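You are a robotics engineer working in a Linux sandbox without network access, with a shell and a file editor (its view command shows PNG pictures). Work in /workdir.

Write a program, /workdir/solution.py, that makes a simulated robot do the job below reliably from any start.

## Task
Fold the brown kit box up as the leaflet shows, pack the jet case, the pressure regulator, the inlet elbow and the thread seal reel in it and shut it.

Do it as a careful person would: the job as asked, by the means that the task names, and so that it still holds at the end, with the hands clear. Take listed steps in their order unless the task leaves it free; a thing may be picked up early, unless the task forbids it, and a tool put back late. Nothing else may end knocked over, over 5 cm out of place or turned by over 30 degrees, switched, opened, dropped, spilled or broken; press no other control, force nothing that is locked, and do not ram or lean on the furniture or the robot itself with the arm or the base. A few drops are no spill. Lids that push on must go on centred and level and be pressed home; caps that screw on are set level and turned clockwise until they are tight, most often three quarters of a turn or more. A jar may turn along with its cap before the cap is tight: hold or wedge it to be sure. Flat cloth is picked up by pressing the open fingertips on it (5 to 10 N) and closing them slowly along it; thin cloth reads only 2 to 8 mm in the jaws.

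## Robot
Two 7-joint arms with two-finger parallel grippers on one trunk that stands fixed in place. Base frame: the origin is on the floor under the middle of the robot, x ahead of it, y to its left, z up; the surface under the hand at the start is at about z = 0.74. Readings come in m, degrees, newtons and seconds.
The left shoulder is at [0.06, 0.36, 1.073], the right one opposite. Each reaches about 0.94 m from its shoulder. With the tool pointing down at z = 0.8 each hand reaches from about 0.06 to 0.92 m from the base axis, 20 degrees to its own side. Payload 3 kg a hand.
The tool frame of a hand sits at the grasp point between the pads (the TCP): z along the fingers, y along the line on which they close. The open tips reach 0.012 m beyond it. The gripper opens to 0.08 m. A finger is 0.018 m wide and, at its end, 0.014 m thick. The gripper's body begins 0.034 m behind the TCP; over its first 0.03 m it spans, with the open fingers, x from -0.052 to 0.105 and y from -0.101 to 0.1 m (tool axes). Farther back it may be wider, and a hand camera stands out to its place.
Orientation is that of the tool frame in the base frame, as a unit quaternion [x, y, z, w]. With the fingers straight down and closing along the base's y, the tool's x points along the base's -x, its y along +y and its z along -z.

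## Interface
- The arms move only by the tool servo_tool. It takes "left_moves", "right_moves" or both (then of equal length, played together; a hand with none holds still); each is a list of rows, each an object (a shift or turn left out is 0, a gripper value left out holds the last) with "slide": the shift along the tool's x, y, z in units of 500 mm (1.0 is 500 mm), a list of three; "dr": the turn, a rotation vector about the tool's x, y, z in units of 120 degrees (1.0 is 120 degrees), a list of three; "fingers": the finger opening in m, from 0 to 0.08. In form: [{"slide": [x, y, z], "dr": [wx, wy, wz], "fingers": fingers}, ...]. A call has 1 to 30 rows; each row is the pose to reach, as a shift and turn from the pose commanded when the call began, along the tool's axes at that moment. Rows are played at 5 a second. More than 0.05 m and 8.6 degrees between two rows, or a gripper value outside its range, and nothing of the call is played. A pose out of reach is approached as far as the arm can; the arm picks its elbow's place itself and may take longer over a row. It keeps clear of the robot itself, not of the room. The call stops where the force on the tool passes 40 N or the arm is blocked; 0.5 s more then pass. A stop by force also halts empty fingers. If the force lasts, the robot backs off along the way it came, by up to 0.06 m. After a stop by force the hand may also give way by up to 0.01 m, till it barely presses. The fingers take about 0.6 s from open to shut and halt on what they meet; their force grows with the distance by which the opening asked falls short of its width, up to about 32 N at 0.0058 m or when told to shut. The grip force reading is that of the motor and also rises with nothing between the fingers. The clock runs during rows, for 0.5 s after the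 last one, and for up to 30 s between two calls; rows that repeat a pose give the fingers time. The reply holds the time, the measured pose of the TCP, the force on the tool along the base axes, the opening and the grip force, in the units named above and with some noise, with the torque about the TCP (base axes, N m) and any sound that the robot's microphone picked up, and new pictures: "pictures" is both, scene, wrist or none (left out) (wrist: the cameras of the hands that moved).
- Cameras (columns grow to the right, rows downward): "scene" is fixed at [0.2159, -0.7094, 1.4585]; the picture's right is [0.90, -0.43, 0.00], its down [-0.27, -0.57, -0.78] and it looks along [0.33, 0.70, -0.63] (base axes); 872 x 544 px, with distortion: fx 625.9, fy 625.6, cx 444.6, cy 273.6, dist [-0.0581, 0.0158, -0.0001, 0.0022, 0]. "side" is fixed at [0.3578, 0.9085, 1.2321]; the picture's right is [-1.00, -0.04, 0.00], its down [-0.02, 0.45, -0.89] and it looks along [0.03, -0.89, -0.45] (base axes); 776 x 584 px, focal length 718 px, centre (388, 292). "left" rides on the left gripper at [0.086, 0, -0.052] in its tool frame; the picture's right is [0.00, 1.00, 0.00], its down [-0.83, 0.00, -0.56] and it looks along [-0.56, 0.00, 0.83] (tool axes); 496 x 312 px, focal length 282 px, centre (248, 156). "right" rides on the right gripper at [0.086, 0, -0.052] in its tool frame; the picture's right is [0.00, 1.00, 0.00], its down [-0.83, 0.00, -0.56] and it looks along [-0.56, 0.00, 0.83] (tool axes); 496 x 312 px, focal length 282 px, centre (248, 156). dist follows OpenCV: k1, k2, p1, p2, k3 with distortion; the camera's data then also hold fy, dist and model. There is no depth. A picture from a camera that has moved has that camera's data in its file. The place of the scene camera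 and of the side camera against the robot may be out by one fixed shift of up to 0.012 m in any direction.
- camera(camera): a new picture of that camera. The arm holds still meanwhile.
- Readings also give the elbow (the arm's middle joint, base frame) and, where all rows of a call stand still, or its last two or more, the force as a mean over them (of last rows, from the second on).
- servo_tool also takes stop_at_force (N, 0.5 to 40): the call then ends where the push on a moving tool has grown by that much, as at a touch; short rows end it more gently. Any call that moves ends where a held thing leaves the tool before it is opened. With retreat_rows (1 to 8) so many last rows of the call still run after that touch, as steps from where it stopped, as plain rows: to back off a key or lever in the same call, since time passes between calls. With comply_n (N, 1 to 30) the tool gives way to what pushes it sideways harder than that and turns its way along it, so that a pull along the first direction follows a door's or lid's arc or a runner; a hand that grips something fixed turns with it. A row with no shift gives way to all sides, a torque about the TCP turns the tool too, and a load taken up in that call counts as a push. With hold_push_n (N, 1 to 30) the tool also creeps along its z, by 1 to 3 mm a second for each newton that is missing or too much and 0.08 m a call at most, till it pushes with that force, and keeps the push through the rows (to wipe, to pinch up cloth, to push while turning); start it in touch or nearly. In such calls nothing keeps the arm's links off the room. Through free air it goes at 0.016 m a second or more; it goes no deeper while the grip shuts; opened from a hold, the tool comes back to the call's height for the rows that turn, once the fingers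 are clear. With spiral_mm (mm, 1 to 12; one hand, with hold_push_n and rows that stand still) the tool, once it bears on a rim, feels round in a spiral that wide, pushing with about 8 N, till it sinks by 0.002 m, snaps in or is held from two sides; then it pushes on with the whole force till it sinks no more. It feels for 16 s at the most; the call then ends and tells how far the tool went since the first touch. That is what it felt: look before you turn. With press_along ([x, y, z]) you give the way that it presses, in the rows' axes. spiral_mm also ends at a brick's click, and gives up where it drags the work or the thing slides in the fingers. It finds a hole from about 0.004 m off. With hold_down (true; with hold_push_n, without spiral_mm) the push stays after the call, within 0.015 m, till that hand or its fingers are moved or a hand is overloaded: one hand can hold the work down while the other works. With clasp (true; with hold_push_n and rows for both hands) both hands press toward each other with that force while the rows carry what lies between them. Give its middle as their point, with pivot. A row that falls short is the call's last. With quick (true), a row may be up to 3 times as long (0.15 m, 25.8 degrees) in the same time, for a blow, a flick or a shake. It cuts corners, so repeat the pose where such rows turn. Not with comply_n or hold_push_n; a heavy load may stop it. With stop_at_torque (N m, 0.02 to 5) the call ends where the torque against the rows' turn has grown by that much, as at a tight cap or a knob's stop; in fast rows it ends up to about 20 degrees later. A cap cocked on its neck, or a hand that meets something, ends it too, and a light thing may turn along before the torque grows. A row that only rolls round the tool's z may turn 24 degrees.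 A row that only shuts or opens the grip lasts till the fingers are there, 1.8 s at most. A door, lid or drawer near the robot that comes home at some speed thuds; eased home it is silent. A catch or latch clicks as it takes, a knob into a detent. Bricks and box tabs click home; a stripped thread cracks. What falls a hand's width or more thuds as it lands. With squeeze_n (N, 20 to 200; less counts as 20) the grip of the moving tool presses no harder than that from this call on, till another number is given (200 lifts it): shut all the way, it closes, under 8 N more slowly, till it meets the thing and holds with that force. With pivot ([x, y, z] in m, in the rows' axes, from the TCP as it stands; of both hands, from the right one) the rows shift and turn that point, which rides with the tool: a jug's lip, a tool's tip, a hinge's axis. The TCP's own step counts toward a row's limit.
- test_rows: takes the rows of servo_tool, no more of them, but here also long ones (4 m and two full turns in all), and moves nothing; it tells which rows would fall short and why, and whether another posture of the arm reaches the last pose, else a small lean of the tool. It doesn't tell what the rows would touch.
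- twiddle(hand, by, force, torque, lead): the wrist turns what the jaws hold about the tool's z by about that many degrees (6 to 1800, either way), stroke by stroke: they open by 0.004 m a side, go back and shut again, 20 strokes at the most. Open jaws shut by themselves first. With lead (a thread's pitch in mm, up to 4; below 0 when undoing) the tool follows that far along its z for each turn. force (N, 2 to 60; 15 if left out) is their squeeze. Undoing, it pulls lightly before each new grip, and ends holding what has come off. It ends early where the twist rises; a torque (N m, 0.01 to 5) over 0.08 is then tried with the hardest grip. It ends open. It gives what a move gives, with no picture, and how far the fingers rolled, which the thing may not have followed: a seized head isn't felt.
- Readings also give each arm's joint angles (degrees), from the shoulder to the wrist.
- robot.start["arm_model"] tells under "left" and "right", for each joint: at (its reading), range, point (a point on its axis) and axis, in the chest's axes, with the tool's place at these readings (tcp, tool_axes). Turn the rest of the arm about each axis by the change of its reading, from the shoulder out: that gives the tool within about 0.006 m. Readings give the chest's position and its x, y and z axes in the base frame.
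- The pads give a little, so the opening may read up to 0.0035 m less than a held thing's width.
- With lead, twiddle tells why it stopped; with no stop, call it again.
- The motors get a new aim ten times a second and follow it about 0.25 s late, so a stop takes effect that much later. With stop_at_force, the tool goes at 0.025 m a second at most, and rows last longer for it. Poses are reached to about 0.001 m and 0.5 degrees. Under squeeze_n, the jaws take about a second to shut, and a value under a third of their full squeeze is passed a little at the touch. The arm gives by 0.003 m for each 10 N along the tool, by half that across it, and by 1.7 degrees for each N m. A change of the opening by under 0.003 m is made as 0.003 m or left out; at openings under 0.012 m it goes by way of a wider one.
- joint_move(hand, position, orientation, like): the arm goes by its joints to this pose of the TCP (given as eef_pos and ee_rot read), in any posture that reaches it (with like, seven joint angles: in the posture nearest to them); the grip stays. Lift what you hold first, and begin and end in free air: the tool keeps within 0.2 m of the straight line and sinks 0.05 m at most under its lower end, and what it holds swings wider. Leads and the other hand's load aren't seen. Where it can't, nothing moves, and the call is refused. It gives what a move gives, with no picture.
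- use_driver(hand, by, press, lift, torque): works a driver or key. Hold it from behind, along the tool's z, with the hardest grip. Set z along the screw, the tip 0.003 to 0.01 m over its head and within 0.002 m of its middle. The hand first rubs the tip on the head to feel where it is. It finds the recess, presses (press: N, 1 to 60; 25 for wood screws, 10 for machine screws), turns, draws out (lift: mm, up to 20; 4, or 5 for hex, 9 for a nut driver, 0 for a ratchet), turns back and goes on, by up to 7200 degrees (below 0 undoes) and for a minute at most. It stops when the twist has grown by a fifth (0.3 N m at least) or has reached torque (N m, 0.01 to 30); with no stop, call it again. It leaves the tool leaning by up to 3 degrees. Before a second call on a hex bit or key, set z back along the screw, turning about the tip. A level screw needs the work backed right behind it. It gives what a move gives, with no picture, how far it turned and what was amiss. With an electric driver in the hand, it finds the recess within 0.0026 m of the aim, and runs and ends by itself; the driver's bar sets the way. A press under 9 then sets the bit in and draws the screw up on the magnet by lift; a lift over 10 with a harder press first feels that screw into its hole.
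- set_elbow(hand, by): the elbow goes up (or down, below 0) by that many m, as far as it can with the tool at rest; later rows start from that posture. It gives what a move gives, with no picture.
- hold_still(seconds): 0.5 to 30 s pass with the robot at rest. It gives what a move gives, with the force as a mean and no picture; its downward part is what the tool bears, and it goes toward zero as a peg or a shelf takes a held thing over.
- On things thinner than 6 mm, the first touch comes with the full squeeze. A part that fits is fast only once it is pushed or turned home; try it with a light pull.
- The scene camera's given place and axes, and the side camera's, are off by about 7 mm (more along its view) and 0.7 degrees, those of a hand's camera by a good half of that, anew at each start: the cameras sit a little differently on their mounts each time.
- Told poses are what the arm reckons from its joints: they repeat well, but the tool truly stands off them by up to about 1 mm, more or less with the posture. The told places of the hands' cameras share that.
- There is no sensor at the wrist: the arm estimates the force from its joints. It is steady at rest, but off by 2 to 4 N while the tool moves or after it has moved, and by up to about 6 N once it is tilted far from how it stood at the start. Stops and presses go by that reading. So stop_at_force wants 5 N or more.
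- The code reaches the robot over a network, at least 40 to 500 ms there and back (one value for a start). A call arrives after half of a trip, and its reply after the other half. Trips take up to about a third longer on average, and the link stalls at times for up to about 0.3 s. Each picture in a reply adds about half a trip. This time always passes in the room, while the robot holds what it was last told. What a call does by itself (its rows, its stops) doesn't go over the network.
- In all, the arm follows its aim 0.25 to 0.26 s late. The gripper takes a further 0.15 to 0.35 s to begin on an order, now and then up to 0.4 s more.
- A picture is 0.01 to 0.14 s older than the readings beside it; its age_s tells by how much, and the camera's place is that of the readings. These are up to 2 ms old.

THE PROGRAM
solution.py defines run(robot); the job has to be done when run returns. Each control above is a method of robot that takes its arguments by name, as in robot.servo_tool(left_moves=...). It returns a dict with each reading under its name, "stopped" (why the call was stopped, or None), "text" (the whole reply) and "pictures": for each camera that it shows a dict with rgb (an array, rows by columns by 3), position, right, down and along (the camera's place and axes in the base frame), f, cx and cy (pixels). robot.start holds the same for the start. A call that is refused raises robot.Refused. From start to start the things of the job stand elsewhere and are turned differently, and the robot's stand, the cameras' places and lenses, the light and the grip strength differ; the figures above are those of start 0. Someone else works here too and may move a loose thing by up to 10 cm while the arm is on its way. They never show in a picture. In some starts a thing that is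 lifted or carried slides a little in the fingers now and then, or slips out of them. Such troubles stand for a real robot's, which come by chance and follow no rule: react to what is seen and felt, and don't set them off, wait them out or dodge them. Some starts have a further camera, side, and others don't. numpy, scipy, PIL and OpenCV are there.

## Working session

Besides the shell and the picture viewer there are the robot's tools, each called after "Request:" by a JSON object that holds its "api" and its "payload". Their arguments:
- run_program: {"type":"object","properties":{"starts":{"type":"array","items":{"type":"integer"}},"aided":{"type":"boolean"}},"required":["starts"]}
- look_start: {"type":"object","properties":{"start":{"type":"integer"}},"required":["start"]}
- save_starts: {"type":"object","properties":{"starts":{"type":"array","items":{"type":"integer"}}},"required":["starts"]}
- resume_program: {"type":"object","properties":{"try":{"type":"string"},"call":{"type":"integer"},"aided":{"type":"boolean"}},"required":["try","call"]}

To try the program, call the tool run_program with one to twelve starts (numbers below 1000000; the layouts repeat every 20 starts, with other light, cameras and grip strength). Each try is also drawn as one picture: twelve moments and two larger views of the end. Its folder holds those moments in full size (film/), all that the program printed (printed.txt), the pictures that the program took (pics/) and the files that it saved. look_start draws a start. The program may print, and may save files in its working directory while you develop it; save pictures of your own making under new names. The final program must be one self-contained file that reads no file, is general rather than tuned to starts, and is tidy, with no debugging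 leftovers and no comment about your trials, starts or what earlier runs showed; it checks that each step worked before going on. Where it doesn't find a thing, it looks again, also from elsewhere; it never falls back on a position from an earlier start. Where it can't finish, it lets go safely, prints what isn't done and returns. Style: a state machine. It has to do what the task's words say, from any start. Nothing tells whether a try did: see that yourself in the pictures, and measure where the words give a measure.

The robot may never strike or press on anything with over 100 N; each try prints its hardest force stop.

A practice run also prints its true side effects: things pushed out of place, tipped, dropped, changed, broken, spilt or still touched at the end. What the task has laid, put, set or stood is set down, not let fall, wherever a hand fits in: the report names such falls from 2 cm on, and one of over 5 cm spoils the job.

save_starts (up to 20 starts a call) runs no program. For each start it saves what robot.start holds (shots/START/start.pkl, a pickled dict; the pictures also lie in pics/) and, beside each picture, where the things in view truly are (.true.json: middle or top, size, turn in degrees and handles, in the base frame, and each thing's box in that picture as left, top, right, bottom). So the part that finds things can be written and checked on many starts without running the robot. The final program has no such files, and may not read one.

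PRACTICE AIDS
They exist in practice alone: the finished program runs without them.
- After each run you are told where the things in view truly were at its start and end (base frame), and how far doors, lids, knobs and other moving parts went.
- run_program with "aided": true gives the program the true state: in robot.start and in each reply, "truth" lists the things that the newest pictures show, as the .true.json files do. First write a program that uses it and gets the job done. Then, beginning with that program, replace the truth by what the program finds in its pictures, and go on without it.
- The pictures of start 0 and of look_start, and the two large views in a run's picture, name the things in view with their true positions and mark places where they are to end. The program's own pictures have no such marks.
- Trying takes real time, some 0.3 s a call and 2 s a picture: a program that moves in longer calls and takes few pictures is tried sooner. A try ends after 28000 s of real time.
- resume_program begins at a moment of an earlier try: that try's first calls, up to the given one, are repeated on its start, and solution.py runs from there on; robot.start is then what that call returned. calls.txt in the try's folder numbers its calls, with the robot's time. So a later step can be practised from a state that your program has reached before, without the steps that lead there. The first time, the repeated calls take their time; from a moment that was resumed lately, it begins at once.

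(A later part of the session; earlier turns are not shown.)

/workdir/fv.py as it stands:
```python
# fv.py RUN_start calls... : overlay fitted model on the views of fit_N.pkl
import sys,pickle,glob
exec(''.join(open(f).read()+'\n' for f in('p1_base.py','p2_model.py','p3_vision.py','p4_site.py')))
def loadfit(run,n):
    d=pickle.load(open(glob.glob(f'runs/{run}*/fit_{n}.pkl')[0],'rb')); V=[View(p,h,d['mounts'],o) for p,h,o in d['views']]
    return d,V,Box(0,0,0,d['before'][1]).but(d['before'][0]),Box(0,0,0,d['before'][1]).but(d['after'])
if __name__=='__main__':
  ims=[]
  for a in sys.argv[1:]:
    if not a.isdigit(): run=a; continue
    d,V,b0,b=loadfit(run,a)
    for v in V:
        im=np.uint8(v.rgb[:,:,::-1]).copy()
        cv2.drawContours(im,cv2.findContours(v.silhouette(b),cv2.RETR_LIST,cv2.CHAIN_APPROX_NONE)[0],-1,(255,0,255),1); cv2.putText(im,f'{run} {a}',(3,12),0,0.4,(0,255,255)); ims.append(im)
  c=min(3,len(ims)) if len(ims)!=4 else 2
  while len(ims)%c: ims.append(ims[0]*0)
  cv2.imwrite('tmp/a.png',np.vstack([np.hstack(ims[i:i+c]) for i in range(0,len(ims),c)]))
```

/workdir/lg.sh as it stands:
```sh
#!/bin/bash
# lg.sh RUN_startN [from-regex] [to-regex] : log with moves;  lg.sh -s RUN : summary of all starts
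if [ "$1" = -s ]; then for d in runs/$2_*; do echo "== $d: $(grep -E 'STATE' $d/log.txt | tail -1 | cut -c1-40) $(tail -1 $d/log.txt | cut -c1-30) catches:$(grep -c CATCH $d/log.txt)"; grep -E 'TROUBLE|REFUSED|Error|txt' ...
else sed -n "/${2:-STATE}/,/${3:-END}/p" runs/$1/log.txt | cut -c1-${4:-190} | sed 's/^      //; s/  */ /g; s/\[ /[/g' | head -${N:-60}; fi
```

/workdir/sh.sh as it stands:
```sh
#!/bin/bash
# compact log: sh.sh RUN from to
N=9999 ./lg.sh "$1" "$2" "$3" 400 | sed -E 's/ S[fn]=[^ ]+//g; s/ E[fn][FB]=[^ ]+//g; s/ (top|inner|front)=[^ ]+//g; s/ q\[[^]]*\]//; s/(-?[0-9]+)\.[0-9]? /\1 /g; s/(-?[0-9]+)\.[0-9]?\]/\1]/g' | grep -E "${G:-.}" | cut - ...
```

```bash
cd /workdir; python3 sm.py 064
```

```text
064_start0 calibr#6:14s/F4/1f/e0 near_s#75:74s/F28/5f/e1 shift#117:21s/F5/1f/e0 far_si#130:72s/F26/5f/e1 ears#172:94s/F26/1f/e1 ears#213:40s/F24/2f/e1 ears#236:22s/F25/1f/e0
      #46 t70 TROUBLE clear the jet case is not between the fingers ['clear', 'pick']
      #225 t404 TROUBLE ears the card is not between the fingers ['ears', 'fold_ear', 'pinch_card']
      #246 t440 TROUBLE ears the card is not between the fingers ['ears', 'fold_ear', 'pinch_card']
064_start1 calibr#6:13s/F3/1f/e2 near_s#40:64s/F27/5f/e2 shift#79:21s/F3/1f/e1 far_si#94:64s/F27/5f/e2 ears#133:90s/F25/1f/e2 ears#175:8s/F2/1f/e1 front_#180:34s/F16/3f/e2 roll_o#198:32s/F22/1f/e2 back_w#215:98s/F24/5f/e2 wings#264:106s/F29/8f/e2 flap#330:71s/F23/4f/e2 pack#367:25s/F3/1f/e1 pack#380:24s/F3/1f/e1 pack#394:23s/F3/1f/e1 pack#407:23s/F2/1f/e1 raise_#420:58s/F23/3f/e3 shut#449:27s/F5/0f/e0 verify#461:7s/F4/1f/e1
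      #456 t815   txt ['left hand out of reach, approached as far as the arm can: row 3 (row 3: the arm would meet the other arm; short by 0.003 m and 0.0 degrees)']
      #457 t816   txt ['left hand out of reach, approached as far as the arm can: row 1 (row 1: the arm would meet the other arm; short by 0.005 m and 0.0 degrees)']
      #458 t816   txt ['left hand out of reach, approached as far as the arm can: row 1 (row 1: the arm would meet the other arm; short by 0.004 m and 0.0 degrees)']
064_start2 calibr#6:14s/F2/1f/e0 near_s#52:122s/F23/8f/e1 shift#123:19s/F2/1f/e0 far_si#136:83s/F24/6f/e2 ears#187:91s/F25/1f/e0 ears#228:8s/F2/1f/e1 front_#233:37s/F16/3f/e3 roll_o#252:31s/F21/1f/e2 back_w#267:98s/F25/5f/e2 wings#314:117s/F27/8f/e2 flap#385:71s/F24/4f/e2 pack#422:26s/F2/1f/e1 pack#436:22s/F2/1f/e3 pack#452:41s/F2/1f/e1 pack#475:26s/F2/1f/e1 pack#488:24s/F2/1f/e1 raise_#501:63s/F24/3f/e2 shut#532:26s/F3/0f/e0 verify#542:11s/F2/1f/e2
      #442 t789 TROUBLE pack the pressure regulator is not between the fingers ['pack', 'pick']
064_start4 calibr#6:13s/F2/1f/e1 near_s#43:63s/F25/5f/e1 shift#82:20s/F2/1f/e1 far_si#95:64s/F26/5f/e1 ears#135:90s/F26/1f/e1 ears#176:8s/F3/1f/e1 front_#181:34s/F17/3f/e4 roll_o#199:44s/F29/2f/e2 front_#225:17s/F14/2f/e1 roll_o#233:48s/F22/2f/e10 front_#263:17s/F16/2f/e6 roll_o#271:34s/F22/1f/e6
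      #210 t363   txt ["right hand out of reach, approached as far as the arm can: row 1 (row 1: the arm can't take that pose from this posture; short by 0.0 m and 3.0 degrees)"]
      #215 t374 TROUBLE roll_over the tabs are not home ['roll_over', 'expect']
      #235 t414   txt ['stopped in row 23 (right hand): the held thing left the tool; the commanded pose is now the measured one']
      #253 t439 TROUBLE roll_over the tabs are not home ['roll_over', 'expect']
      #288 t502 TROUBLE roll_over the tabs are not home ['roll_over', 'expect']
```

```bash
cd /workdir; grep -E "fit|TROUBLE" runs/064_start0/log.txt | tail -7 | cut -c1-250; sed -n '/#199 .*STATE roll/,/TROUBLE/p' runs/064_start4/log.txt | sed -E 's/ S[fn]=[^ ]+//g; s/ E[fn][FB]=[^ ]+//g; s/  +/ /g' | cut -c1-200; sed -n '/#233 .*STATE roll/,/TROUBLE/p' runs/064_start4/log.txt | sed -E 's/ S[fn]=[^ ]+//g; s/ E[fn][FB]=[^ ]+//g; s/  +/ /g; s/q\[[^]]*\]//' | cut -c1-200; python3 fv.py 064_start0 $(grep -E "fit" runs/064_start0/log.txt | tail -3 | head -1 | grep -oE '^#[0-9]+' | tr -d '#') $(grep -E "fit" runs/064_start0/log.txt | tail -1 | grep -oE '^#[0-9]+' | tr -d '#')
```

```text
#172 t284   fit n117 sh0.000 (0.483,0.060,-1.6) err(1.2,0.1,0.4) tilt0 Sf=93/92 EfF=-33/-33 EfB=-32 Sn=91/90 EnF=-35/-34 EnB=-36
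#177 t293   fit n217 sh0.001 (0.483,0.060,-1.6) err(0.6,0.0,0.4) tilt0 Sf=93 EfF=-33/-33 EfB=-33 Sn=90/90 EnF=-35/-34 EnB=-48
#218 t386   fit n215 sh0.007 (0.483,0.060,-1.5) err(1.3,-0.1,0.5) tilt0 Sf=90 EfF=87/84 EfB=87 Sn=90/90 EnF=87/83 EnB=-48
#225 t404 TROUBLE ears the card is not between the fingers ['ears', 'fold_ear', 'pinch_card']
#236 t418   fit n594 sh0.000 (0.484,0.059,-1.6) err(0.9,-0.6,0.4) tilt0 Sf=91 EfF=87/84 EfB=93 Sn=88 EnF=87/83 EnB=30
#239 t423   fit n218 sh0.007 (0.483,0.060,-1.5) err(0.2,-0.2,0.5) tilt0 Sf=89 EfF=87/84 EfB=93 Sn=90/90 EnF=87/83 EnB=-48
#246 t440 TROUBLE ears the card is not between the fingers ['ears', 'fold_ear', 'pinch_card']
#199 t342 STATE roll_over
 #200 t347 s r [ -0.5 -194.6 50.4] F[-0.7 1.5 -0.4] w60.3 q[1 24 2 136 68 43 -59]
 #201 t353 s r [ -0. -67.6 28.9] F[1.7 5.6 6.6] w24.6 q[47 29 -17 133 24 20 8] IW=60 FW=90 WT=99 LFE=90 RFE=90 LS=90
 #202 t354 s r [ 0. -73.2 30.5] F[-0.8 -0.7 10.4] w7.6 q[47 29 -17 133 24 20 8] IW=109 WT=72
 #204 t356 s r [ 0. -72.9 30.2] F[1. 4.2 6.9] w8.0 q[52 30 -22 133 19 22 13] IW=105 WT=76
 #206 t358 s r [ 0.2 -73.1 29.9] F[-1.7 6. 4.2] w9.4 q[58 32 -26 131 15 25 19] IW=101 WT=79
 #208 t360 s r [ 0.2 -73.1 29.9] F[-3.4 3.5 18.3] w9.4 q[59 32 -28 131 16 25 17]
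 #210 t363 s r [ 0.2 -72.7 32.7] F[ 1.1 0.2 -0.7] w30.4 q[57 31 -26 132 18 24 16] IW=107 WT=71
#210 t363 txt ["right hand out of reach, approached as far as the arm can: row 1 (row 1: the arm can't take that pose from this posture; short by 0.0 m and 3.0 degrees)"]
 #211 t368 s r [ -1. -71.7 99.9] F[ 0.8 2.6 -1.7] w80.0 q[14 18 7 136 72 35 -135]
 #212 t371 s r [ -0. -82.1 62.9] F[-6.3 -1.9 28.4] w80.0 q[13 24 7 134 75 35 -142]
 #213 t372 s r [ -0.3 -81.6 66.3] F[ 1.6 -0.2 0.4] w79.8 q[13 23 7 134 75 34 -141]
 #214 t374 s r [ -0.7 -204.8 172.7] F[1.1 1.8 0. ] w0.0 q[20 1 -8 144 0 35 -80] RS=89 WT=51 IW=62
#215 t374 fit n109 sh0.000 (0.510,-0.060,1.2) err(-1.8,-1.2,-0.8) tilt0 front=51 top=90/51 inner=45/62
#215 t374 TROUBLE roll_over the tabs are not home ['roll_over', 'expect']
#233 t403 STATE roll_over
 #234 t408 s r [ -0.4 -199.1 40.9] F[ 0.6 1.5 -0.4] w59.6 
 #235 t414 s r [ -0.8 -69.2 26.9] F[-0.3 0.4 -0.5] w34.0  B[0.512, -0.049, 0.742]2.0 FW=58 IW=65 WT=46
#235 t414 txt ['stopped in row 23 (right hand): the held thing left the tool; the commanded pose is now the measured one']
 #236 t415 s l [ -0.9 124.3 17.2] F[-2. 4.2 16.1] w80.0 
 #237 t417 s r [ -0.4 -74.4 25.5] F[ 0. -6.8 -0.1] w27.8  FW=53 IW=85 WT=32
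 #238 t418 s r [ -0.3 -77.1 25.4] F[ 0.3 -3.4 -0.9] w24.6  FW=50 IW=110 WT=8
 #240 t420 s r [ -0.1 -77.2 26.9] F[-2.1 -1.7 -1.1] w24.4  IW=103 WT=18 LFE=94 RFE=94
 #242 t422 s r [ 0.2 -77. 29. ] F[-1.2 -0.6 1.3] w22.5  FW=53 BW=2 IW=116 WT=4 LFE=101 RFE=101
 #244 t423 s r [ 0.2 -77.8 23.8] F[-1.2 -1.8 2.2] w21.4  FW=55 IW=128 WT=-10 LFE=107 RFE=107
 #246 t426 s r [ -0.1 -77.7 23.7] F[-1.2 2.6 -1.4] w30.4  FW=53 BW=-0 IW=98 WT=22 LFE=93 RFE=92
 #247 t431 s r [ 0.3 -68.2 109.8] F[0.8 1.6 0.1] w79.8  IW=73 WT=20 FW=45 LFE=85 RFE=85
 #248 t434 s r [ -0.1 -76.8 66.1] F[-1.4 -0.6 11.9] w79.8  IW=91 WT=30 FW=36 LS=88
 #249 t435 s r [ -0. -77.3 65.6] F[-6.1 -2.7 19. ] w79.8 
 #250 t436 s r [ 0.1 -77.6 65.4] F[-5.9 -2.3 20.8] w79.8 
 #251 t437 s r [ -0. -76.7 72.2] F[-0.1 1.1 0.6] w79.8  IW=85 WT=28 FW=40
 #252 t439 s r [ -0. -200.9 181.7] F[-0.2 0.8 -1.7] w0.0  IW=73 WT=20
#253 t439 fit n228 sh0.004 (0.512,-0.059,1.3) err(0.5,-9.5,-0.7) tilt0 front=47 top=87/20 inner=-1/73
#253 t439 TROUBLE roll_over the tabs are not home ['roll_over', 'expect']
```

View /workdir/tmp/a.png

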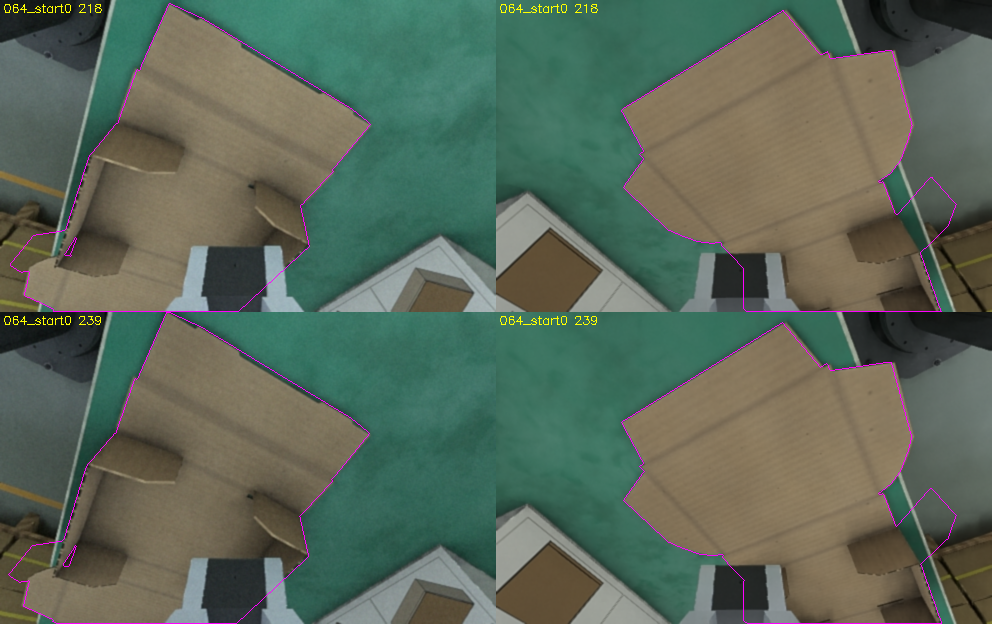

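```bash
cd /workdir && grep -c "heard: click, click" runs/063*/log.txt runs/064*/log.txt | tr '\n' ' '; grep -h "heard" runs/063*/log.txt runs/064*/log.txt | cut -c1-60 | sort | uniq -c | head -12; N=60 G="fit|F\[-?1[0-9]|F\[[-0-9]* -?[12][0-9]|S=" ./sh.sh 064_start2 "STATE near" "STATE shift" 130;  sed -n '/STATE shut/,/STATE verify/p' runs/064_start1/log.txt | sed -E 's/  +/ /g' | cut -c1-140
```

```text
runs/063_start12/log.txt:1 runs/063_start19/log.txt:1 runs/063_start7/log.txt:1 runs/063_start9/log.txt:1 runs/064_start0/log.txt:0 runs/064_start1/log.txt:1 runs/064_start2/log.txt:1 runs/064_start4/log.txt:0       1 #202 t415   txt ['heard: click, click']
      1 #211 t363   txt ['heard: click, click']
      1 #211 t419   txt ['heard: click, click']
      1 #213 t381   txt ['heard: click, click']
      1 #248 t484   txt ['heard: click, click']
      1 #259 t452   txt ['heard: click, click']
#55 t76 fit n359 sh0.001 (0.558,-0.165,-6.7) err(-0.8,-0.4,0.3) tilt0
#61 t89 fit n186 sh0.000 (0.558,-0.166,-6.9) err(-1.1,-0.7,0.1) tilt0
#66 t98 s l [-100 -18 13] F[-11 2 1] w80.1
#67 t99 s l [-99 -17 13] F[-12 3 2] w80 B[0.566, -0.168, 0.741]-8.0
#70 t107 fit n187 sh0.000 (0.565,-0.168,-8.3) err(-1.1,-0.4,-0.3) tilt0
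#74 t114 s l [-105 -19 13] F[-12 1 1 ] w80.1
#75 t115 s l [-104 -19 13] F[-13 2 1] w80.1
#76 t116 s l [-103 -19 14 ] F[-14 2 2] w80.1
#79 t122 fit n186 sh0.000 (0.567,-0.169,-9.3) err(-0.9,-0.3,-0.3) tilt0
#82 t130 s l [-106 -18 13] F[-10 2 0] w80.1
#83 t131 s l [-104 -17 13] F[-12 3 2 ] w80 B[0.569, -0.17, 0.741]-10.0
#84 t132 s l [-103 -17 13] F[-12 4 2 ] w80.1
#85 t132 s l [-103 -17 13] F[-13 4 2] w80.1
#86 t133 s l [-102 -17 13] F[-13 4 2] w80.1
#87 t134 s l [-101 -17 13] F[-14 5 3] w80 B[0.573, -0.172, 0.741]-11.0
#90 t141 fit n187 sh0.000 (0.572,-0.173,-11.3) err(-0.6,-0.6,-0.3) tilt0
#94 t149 s l [-105 -18 13] F[-12 2 2] w80.1
#95 t150 s l [-104 -18 13] F[-13 3 2] w80.1
#96 t150 s l [-104 -18 13] F[-13 3 3 ] w80.1
#97 t151 s l [-103 -18 13] F[-13 3 2] w80 B[0.576, -0.173, 0.741]-12.0
#98 t152 s l [-102 -18 13] F[-13 4 2] w80.1
#99 t153 s l [-102 -18 13] F[-13 4 3 ] w80.1
#100 t157 s l [-114 -18 72 ] F[-0 -0 0] w79 LS=3
#102 t159 fit n186 sh0.000 (0.576,-0.174,-13.0) err(-0.9,-0.9,-0.0) tilt0
#106 t167 s l [-104 -17 13] F[-13 2 2] w80.1
#107 t168 s l [-103 -17 13] F[-14 2 2] w80 B[0.579, -0.174, 0.741]-13.0
#108 t169 s l [-103 -17 13] F[-16 4 3] w80.1
#109 t174 s l [-113 -17 72] F[0 -1 -0] w79 LS=29
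#111 t176 fit n175 sh0.000 (0.578,-0.175,-13.7) err(-1.0,-0.7,0.3) tilt0
#113 t182 s l [-56 -17 55] F[-3 -1 0] w80 LS=91
#114 t184 s l [-23 -17 39] F[-8 2 13] w80 LS=143 LFE=-6 LBE=-5
#115 t185 s l [-20 -17 35] F[-13 4 16] w80 LS=148 LFE=-18 LBE=-18
#116 t186 s l [-19 -17 34] F[-12 4 17] w80 LS=150 LFE=-25 LBE=-25
#117 t187 s l [-19 -17 33] F[-13 4 17] w80 LFE=-31 LBE=-31
#118 t188 s l [-18 -17 32] F[-10 3 18] w80 LS=154 LFE=-38 LBE=-38
#119 t188 s l [-17 -17 30] F[-8 4 19] w80 LS=157 LFE=-47 LBE=-48
#121 t192 s l [-80 -17 86] F[0 0 -1] w80 LS=91 LFE=-32 LBE=-32
#123 t195 fit n186 sh0.000 (0.578,-0.174,-13.9) err(-1.3,-0.2,0.1) tilt0
#449 t794 STATE shut
 #450 t800 s l [ -0.8 349. 89.7] F[-1.1 -1.3 2.1] w70.6 q[13 13 -17 147 72 52 -154]
 #451 t807 s l [ 0.4 45.2 106.8] F[-2.2 1.3 2.7] w70.6 q[34 20 5 131 89 28 -131] L=42 BW=90
 #452 t808 s r [ -0.3 -79. 74.5] F[ 2.4 -0.9 1.2] w79.6 q[27 18 -4 140 83 37 -144]
 #453 t810 s r [ -0.1 -137.1 89.7] F[ 1.2 -0.7 0.9] w79.6 q[35 12 -11 146 47 23 -112]
 #454 t811 s l [ 0.8 28.3 84.1] F[-1. 0.1 4.1] w70.2 q[36 25 6 127 90 25 -131] L=71
 #455 t814 s r [ -0. -75. 69.8] F[ 2.2 -3.8 1. ] w79.6 q[38 18 -6 142 50 20 -107] LF=112
 #456 t815 s l [ 0.7 27.4 81.1] F[0. 1.7 3.9] w70.2 q[36 26 6 127 90 24 -132] L=75
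 #456 t815 s r [ 0.4 -77.6 70. ] F[ 1. -3.9 1.4] w79.6 q[37 18 -6 142 50 20 -108]
#456 t815 txt ['left hand out of reach, approached as far as the arm can: row 3 (row 3: the arm would meet the other arm; short by 0.003 m a
 #457 t816 s l [ 0.7 26.6 79.9] F[-0.7 2.3 4.4] w70.2 q[36 26 6 127 90 24 -132]
 #457 t816 s r [ -0.6 -77.8 70.9] F[ 0.8 -2.1 0.9] w79.6 q[38 18 -6 142 50 19 -108]
#457 t816 txt ['left hand out of reach, approached as far as the arm can: row 1 (row 1: the arm would meet the other arm; short by 0.005 m a
 #458 t816 s l [ 0.1 25.8 76. ] F[-1.9 2.3 4.1] w70.6 q[38 26 4 127 91 25 -132] LF=100 L=83 BW=88
 #458 t816 s r [ 0.5 -81.6 70.9] F[ 0.7 -3.7 1.1] w79.6 q[37 18 -7 142 50 20 -108]
#458 t816 txt ['left hand out of reach, approached as far as the arm can: row 1 (row 1: the arm would meet the other arm; short by 0.004 m a
 #459 t818 s r [ -1.3 -210.9 128.4] F[2.2 0.7 2.7] w79.6 q[28 3 -16 151 36 28 -112] LF=92
 #460 t820 s l [ 0. 19.5 66.1] F[-0.7 -0.2 1.9] w70.6 q[56 29 -11 126 47 21 -84] L=93 LF=86
 #461 t821 s l [ 0.3 19.1 86.5] F[-0.7 0.3 -0.6] w70.6 q[58 26 -12 127 44 22 -82]
#461 t821 STATE verify
```

```bash
cd /workdir && ls && wc -l p*.py && cat p1_base.py p2_model.py
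```

```text
build.py
dev.py
e1.py
e2.py
e3.py
e4.py
e5.py
e6.py
e7.py
e8.py
ed.py
f1.py
f10.py
f11.py
f12.py
f13.py
f14.py
f2.py
f3.py
f4.py
f5.py
f6.py
f7.py
f8.py
f9.py
fv.py
ik.py
kin.py
lay.py
lg.sh
lib0.py
lib1.py
mock.py
mont.py
p1_base.py
p2_model.py
p3_vision.py
p4_site.py
p5_arms.py
p6_job.py
pics
runs
sh.sh
shots
sm.py
solution.py
start0
t1.py
t2.py
t3.py
t4.py
t5.py
t6.py
t7.py
t8.py
t9.py
tmp
util.py
x1.py
x2.py
   59 p1_base.py
  108 p2_model.py
  187 p3_vision.py
  191 p4_site.py
  157 p5_arms.py
  730 p6_job.py
 1432 total
"""Fold the brown kit box as its leaflet shows, pack the four parts and shut it.

The job is a state machine (class Job).  The box is tracked as a hinged model whose outline is
matched to the hand cameras' pictures.  Box frame: origin in the middle of the base on the table,
y toward the lid, x toward the side that is farther from the robot, z up.
"""
import re
from typing import NamedTuple

import cv2
import numpy as np
from scipy.spatial.transform import Rotation

X, Y, Z = np.eye(3)
TABLE = 0.74                    # height of the table top
TIP = 0.0122                    # finger tip beyond the TCP
HALF = 0.0088                   # half the width of a finger
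CARD = 0.002                    # thickness of the card
HANDS = ('left', 'right')


class Trouble(Exception):
    """A step did not come out as it should."""


def vec(*values):
    return np.array(values, float)


def unit(v):
    return np.asarray(v, float) / np.linalg.norm(v)


def rot(axis, degrees):
    return cv2.Rodrigues(unit(axis) * np.radians(degrees))[0]


def cos(degrees):
    return np.cos(np.radians(degrees))


def sin(degrees):
    return np.sin(np.radians(degrees))


def wrap(degrees, period=360):
    return (degrees + period / 2) % period - period / 2


def turn_between(a, b):
    return np.degrees(Rotation.from_matrix(a.T @ b).as_rotvec())


def upright(camera_side):
    """Tool axes with the fingers straight down and the camera toward camera_side."""
    x = unit(camera_side)
    return np.column_stack([x, np.cross(-Z, x), -Z])


# ---------------------------------------------------------------- the box as a hinged model

SIDE_X, EAR_Y, BASE_Y = 0.096, 0.075, 0.078         # creases, measured on the flat blank
WALL, TOP_Y, LID_Y, WING_X, FLAP_Y = 0.0506, -0.1344, 0.1287, 0.0922, 0.2762
SIDE_EDGE, FRONT_EDGE, WING_EDGE, FLAP_EDGE = 0.1467, -0.1838, 0.134, 0.319


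def both_halves(half):
    return half + [(-x, y) for x, y in reversed(half)]


def make_panels():
    """name: (parent, a point of the crease, direction away from the crease, flat outline)"""
    panels = {
        'base': (None, (0, BASE_Y), (0, -1), both_halves([(SIDE_X, -BASE_Y), (SIDE_X, BASE_Y)])),
        'front': ('base', (0, -BASE_Y), (0, -1), both_halves([(SIDE_X, -BASE_Y), (SIDE_X, -LID_Y)])),
        'top': ('front', (0, -LID_Y), (0, -1), both_halves([(0.094, -LID_Y), (0.094, TOP_Y)])),
        'inner': ('top', (0, TOP_Y), (0, -1), both_halves([
            (0.094, TOP_Y), (0.091, FRONT_EDGE), (0.070, FRONT_EDGE), (0.068, -0.1865),
            (0.037, -0.1865), (0.035, FRONT_EDGE)])),
        'back': (None, (0, BASE_Y), (0, 1), both_halves([(SIDE_X, BASE_Y), (SIDE_X, LID_Y)])),
        'lid': ('back', (0, LID_Y), (0, 1), both_halves([(WING_X, LID_Y), (WING_X, FLAP_Y + 0.001)])),
        'flap': ('lid', (0, FLAP_Y), (0, 1), both_halves([(0.087, FLAP_Y), (0.075, FLAP_EDGE)]))}
    ears = {-1: [(0.0975, EAR_Y), (0.145, EAR_Y), (0.145, 0.1175), (0.1355, 0.136), (0.0975, 0.136)],
            1: [(0.0975, EAR_Y), (0.145, EAR_Y), (0.145, 0.1135), (0.1355, 0.132), (0.0975, 0.132)]}
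    wing = [(WING_X, 0.133), (0.105, 0.138), (0.117, 0.149), (0.128, 0.1685), (WING_EDGE, 0.1815),
            (WING_EDGE, 0.2543), (WING_X, 0.271)]
    side = [(SIDE_X, -EAR_Y), (SIDE_EDGE, -EAR_Y), (SIDE_EDGE, EAR_Y), (SIDE_X, EAR_Y)]
    for s in (1, -1):
        panels['side', s] = ('base', (s * SIDE_X, 0), (s, 0), [(s * x, y) for x, y in side])
        panels['wing', s] = ('lid', (s * WING_X, 0), (s, 0), [(s * x, y) for x, y in wing])
        for e, ear in ears.items():
            panels['ear', s, e] = (('side', s), (0, e * EAR_Y), (0, e), [(s * x, e * y) for x, y in ear])
    return panels


PANELS = make_panels()


def hangs_on(name, creases):
    """Whether a panel moves with one of those creases."""
    return name is not None and (name in creases or hangs_on(PANELS[name][0], creases))


def rim_samples(outline, spacing=0.005):
    """Points along a panel's rim, each with a second point a little farther along."""
    points = []
    for a, b in zip(np.array(outline), np.roll(outline, -1, axis=0)):
        length = np.linalg.norm(b - a)
        count = int(length / spacing) if length > 0.008 else 0
        for t in (np.arange(count) + 0.5) / max(count, 1):
            points.append([a + (b - a) * t, a + (b - a) * (t + 0.001 / length)])
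    return np.array(points)


RIMS = {name: rim_samples(panel[3]) for name, panel in PANELS.items()}


class Box:
    """Place, turn and crease angles of the box.  flip is -1 where its frame is a mirrored one.

    The base and the back wall both turn about the crease between them, measured from the table."""

    def __init__(self, x, y, yaw, flip):
        self.flip = flip
        self.state = {'x': x, 'y': y, 'yaw': yaw, **{name: 0.0 for name in PANELS}}

    def but(self, changes):
        other = Box(0, 0, 0, self.flip)
        other.state = {**self.state, **changes}
        return other

    def axes(self):
        return rot(Z, self.state['yaw']) @ np.diag([1, self.flip, 1])

    def origin(self):
        return vec(self.state['x'], self.state['y'], TABLE)

    def world(self, points):
        return np.asarray(points, float) @ self.axes().T + self.origin()

    def local(self, points):
        return (np.asarray(points, float) - self.origin()) @ self.axes()

    def frames(self):
        """For each panel, the map from the flat blank to the base frame."""
        frames = {}
        for name, (parent, crease, out, _) in PANELS.items():
            axes, shift = frames[parent] if parent else (self.axes(), self.origin())
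            fold = rot(vec(out[1], -out[0], 0), self.state[name])
            pivot = vec(*crease, CARD / 2)
            frames[name] = (axes @ fold, shift + axes @ (pivot - fold @ pivot))
        return frames

    def spot(self, name, x, y):
        """Where a point of the flat blank now is, in the box frame."""
        axes, shift = self.frames()[name]
        return self.local(axes @ vec(x, y, CARD / 2) + shift)

    def height(self):
        return max(slab[..., 2].max() for slab in self.slabs().values()) - TABLE

    def slabs(self):
        """For each panel, the corners of its lower and upper face in the base frame."""
        return {name: np.array([[vec(*p, z) for p in PANELS[name][3]] for z in (0, CARD)]) @ axes.T + shift
                for name, (axes, shift) in self.frames().items()}
```

```bash
cd /workdir && cat p3_vision.py
```

```text
# ---------------------------------------------------------------- pictures

CAMERA_PLACE = vec(0.086, 0, -0.052)                            # a hand camera in its tool frame
CAMERA_AXES = np.array([(0, 1, 0), (-0.83, 0, -0.56), (-0.56, 0, 0.83)]).T
MOUNT_ERROR = [0.003, 0.003, 0.006, 0.006, 0.006, 0.006]       # m and rad, in the camera's axes


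class View:
    """One picture of a hand camera.  mounts holds the measured error of each camera's mount."""

    def __init__(self, picture, hand, mounts, opening):
        self.hand, self.mounts = hand, mounts
        self.told_place = np.array(picture['position'], float)
        self.told_axes = np.column_stack([picture[k] for k in ('right', 'down', 'along')])
        self.focal = vec(picture['f'], picture.get('fy', picture['f']))
        self.middle = vec(picture['cx'], picture['cy']) - 0.5
        self.dist = picture.get('dist')
        self.rgb = cv2.GaussianBlur(np.asarray(picture['rgb'], np.float32), (0, 0), 0.6)
        self.shape = self.rgb.shape[:2]
        red, green, blue = np.moveaxis(self.rgb + 1, 2, 0)
        self.warmth = np.log(red / green)
        self.yellow = np.log(green / blue)
        self.table = (self.warmth < -0.33) & (self.yellow > -0.03)
        self.card = (self.warmth > 0.04) & (self.warmth < 0.62) & (self.yellow > 0.1) & (self.yellow < 0.8)
        self.contrast = red - 0.8 * green
        self.clear = self.past_fingers(opening)

    def past_fingers(self, opening):
        """Mask of the pixels that the hand's own fingers leave free."""
        mask = np.ones(self.shape, np.uint8)
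        for s in (1, -1):
            corners = np.array([(x, s * (opening / 2 + y), z) for z, wide, thick in ((0.016, 0.012, 0.018), (-0.025, 0.017, 0.035))
                                for x in (-wide, wide) for y in (-0.005, thick)])
            local = (corners - CAMERA_PLACE) @ CAMERA_AXES
            cv2.fillConvexPoly(mask, cv2.convexHull(np.int32(local[:, :2] / local[:, 2:] * self.focal + self.middle)), 0)
        return mask.astype(bool)

    def camera(self, mount=None):
        mount = self.mounts[self.hand] if mount is None else mount
        return self.told_place + self.told_axes @ mount[:3], self.told_axes @ cv2.Rodrigues(mount[3:])[0]

    def project(self, points, mount=None):
        """Pixels of base-frame points, and how far in front of the camera they are."""
        place, axes = self.camera(mount)
        local = (points - place) @ axes
        flat = local[..., :2] / np.maximum(local[..., 2:], 0.005)
        if self.dist is not None:
            k1, k2, p1, p2, k3 = self.dist
            x, y = np.moveaxis(flat, -1, 0)
            r2 = np.minimum(x * x + y * y, 2.0)
            k = 1 + r2 * (k1 + r2 * (k2 + r2 * k3))
            flat = np.stack([x * k + 2 * p1 * x * y + p2 * (r2 + 2 * x * x),
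                             y * k + 2 * p2 * x * y + p1 * (r2 + 2 * y * y)], -1)
        return flat * self.focal + self.middle, local[..., 2]

    def silhouette(self, box):
        """Mask of the pixels that the box would cover."""
        place, axes = self.camera()
        mask = np.zeros(self.shape, np.uint8)
        for slab in box.slabs().values():
            faces = [clip_behind(face, place + 0.02 * axes[:, 2], axes[:, 2]) for face in slab]
            corners = np.vstack(faces)
            if len(corners) >= 3:
                hull = cv2.convexHull(np.int32(self.project(corners)[0] * 16))
                cv2.fillConvexPoly(mask, hull, 1, shift=4)
        return mask


def clip_behind(polygon, point, normal):
    """The part of a polygon that lies in front of a plane."""
    ahead = (polygon - point) @ normal
    if ahead.min() >= 0:
        return polygon
    kept = []
    for a, b, da, db in zip(polygon, np.roll(polygon, -1, axis=0), ahead, np.roll(ahead, -1)):
        if da >= 0:
            kept.append(a)
        if da * db < 0:
            kept.append(a + (b - a) * da / (da - db))
    return np.array(kept).reshape(-1, 3)


def sample(image, pixels, outside=0.0):
    pixels = np.float32(pixels)
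    return cv2.remap(np.float32(image), pixels[..., 0], pixels[..., 1], cv2.INTER_LINEAR, borderValue=outside)


def match_outline(view, box, reach, unknown=()):
    """Pair points of the model's outline with card-to-table edges up to reach metres away.

    Returns, for each panel: flat points, edge pixels, edge normals, metres per pixel."""
    mask = view.silhouette(box)
    matches = {}
    for name, (axes, shift) in box.frames().items():
        rim = RIMS[name]
        flat = np.stack([np.concatenate([rim, np.full(rim.shape[:2] + (1,), z)], -1) for z in (0, CARD)], 1)
        pixels, depth = view.project(flat @ axes.T + shift)
        along = pixels[:, 0, 1] - pixels[:, 0, 0]
        normal = along[:, ::-1] * (1, -1) / (np.linalg.norm(along, axis=1, keepdims=True) + 1e-9)
        rows = np.tile(np.arange(len(rim)), 2)
        normal = np.vstack([normal, -normal])
        face = np.argmax(np.einsum('nfk,nk->nf', pixels[rows, :, 0], normal), axis=1)
        flat, pixels, depth = flat[rows, face, 0], pixels[rows, face, 0], depth[rows, face, 0]
        probe = sample(mask, pixels[:, None] + normal[:, None] * vec(-3.5, -1.5, 2, 4)[:, None], 0.5)
        keep = (probe[:, :2].min(1) > 0.6) & (probe[:, 2:].max(1) < 0.4) & (depth > 0.04)
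        if not keep.any() or hangs_on(name, unknown):
            continue
        flat, pixels, normal, scale = flat[keep], pixels[keep], normal[keep], depth[keep] / view.focal[0]
        span = int(reach / scale.min()) + 6
        steps = np.arange(-span, span + 1)
        line = pixels[:, None] + normal[:, None] * steps[:, None]
        contrast, card, table = (sample(image, line) for image in (view.contrast, view.card, view.table))
        before, after = contrast[:, 4:-5], contrast[:, 5:-4]
        edge = ((before > 0) & (after <= 0) & (np.maximum(card[:, :-9], card[:, 2:-7]) > 0.5)
                & (np.minimum(table[:, 7:-2], table[:, 9:]) > 0.5))
        offset = steps[4:-5] + before / np.maximum(before - after, 1e-6)
        distance = np.where(edge, np.abs(offset), np.inf)
        best = np.argmin(distance, axis=1)
        rows = np.arange(len(best))
        found = distance[rows, best] <= reach / scale + 1
        if found.any():
            seen = pixels + normal * offset[rows, best][:, None]
            matches[name] = (flat[found], seen[found], normal[found], scale[found])
    return matches


def fit_box(views, box, slack, reaches=(0.012, 0.006, 0.003, 0.002), calibrate=(), unknown=()):
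    """Adjust the entries of box.state named in slack (name: expected error) to the pictures.

    The mounts of the hands in calibrate are adjusted along with them; panels that hang on an unknown
    crease are left out.  Returns the box and the number of edge points that agree."""
    names = list(slack)
    mounts = views[0].mounts
    spread = np.concatenate([list(slack.values())] + [MOUNT_ERROR for _ in calibrate])
    prior = np.concatenate([[box.state[n] for n in names]] + [np.zeros(6) for _ in calibrate])
    values = np.concatenate([prior[:len(names)]] + [mounts[hand] for hand in calibrate])

    def unpack(v):
        own = dict(zip(calibrate, v[len(names):].reshape(-1, 6)))
        return box.but(dict(zip(names, v))), own

    def misfit(v):
        model, own = unpack(v)
        frames = model.frames()
        parts = [np.zeros(0)]
        for view, found in zip(views, matches):
            if found:
                points = np.vstack([m[0] @ frames[n][0].T + frames[n][1] for n, m in found.items()])
                seen, normal, scale = (np.concatenate([m[k] for m in found.values()]) for k in (1, 2, 3))
                gap = np.sum((view.project(points, own.get(view.hand))[0] - seen) * normal, axis=1)
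                parts.append(gap * scale / np.hypot(0.0005, 0.6 * scale))
        return np.concatenate(parts)

    for reach in reaches:
        matches = [match_outline(view, unpack(values)[0], reach, unknown) for view in views]
        for _ in range(3):
            gaps = misfit(values)
            slopes = np.column_stack([(misfit(values + step) - gaps) / 0.01 for step in np.diag(spread * 0.01)])
            weights = 0.2 / (1 + (gaps / max(1.5, reach / 0.002)) ** 2) ** 2
            normal = slopes.T @ (slopes * weights[:, None]) + np.eye(len(values))
            pull = slopes.T @ (weights * gaps) + (values - prior) / spread
            values = values - spread * np.linalg.solve(normal, pull)
        mounts.update(unpack(values)[1])
    return unpack(values)[0], int(np.sum(np.abs(misfit(values)) < 2))


def angles(name, low, high):
    return [{name: float(angle)} for angle in range(low, high + 1, 3)]


def likeliest(views, box, candidates):
    """The change of crease angles that explains the pictures best; of equally good ones, the smallest."""
    shapes = [box.but(changes) for changes in candidates]
    costs = vec(*[sum(abs(angle - box.state[name]) for name, angle in changes.items()) / 2 for changes in candidates])
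    for view in views:
        for k, shape in enumerate(shapes):
            covered = view.silhouette(shape) > 0
            costs[k] += np.count_nonzero(np.where(covered, view.table, view.card) & view.clear)
    return shapes[np.argmin(costs)]


def share_of_table(views, box):
    """The share of the model's silhouette in which the pictures show bare table."""
    masks = [(cv2.erode(view.silhouette(box), np.ones((5, 5))) > 0) & view.clear for view in views]
    return sum(view.table[mask].sum() for view, mask in zip(views, masks)) / max(1, sum(m.sum() for m in masks))
```

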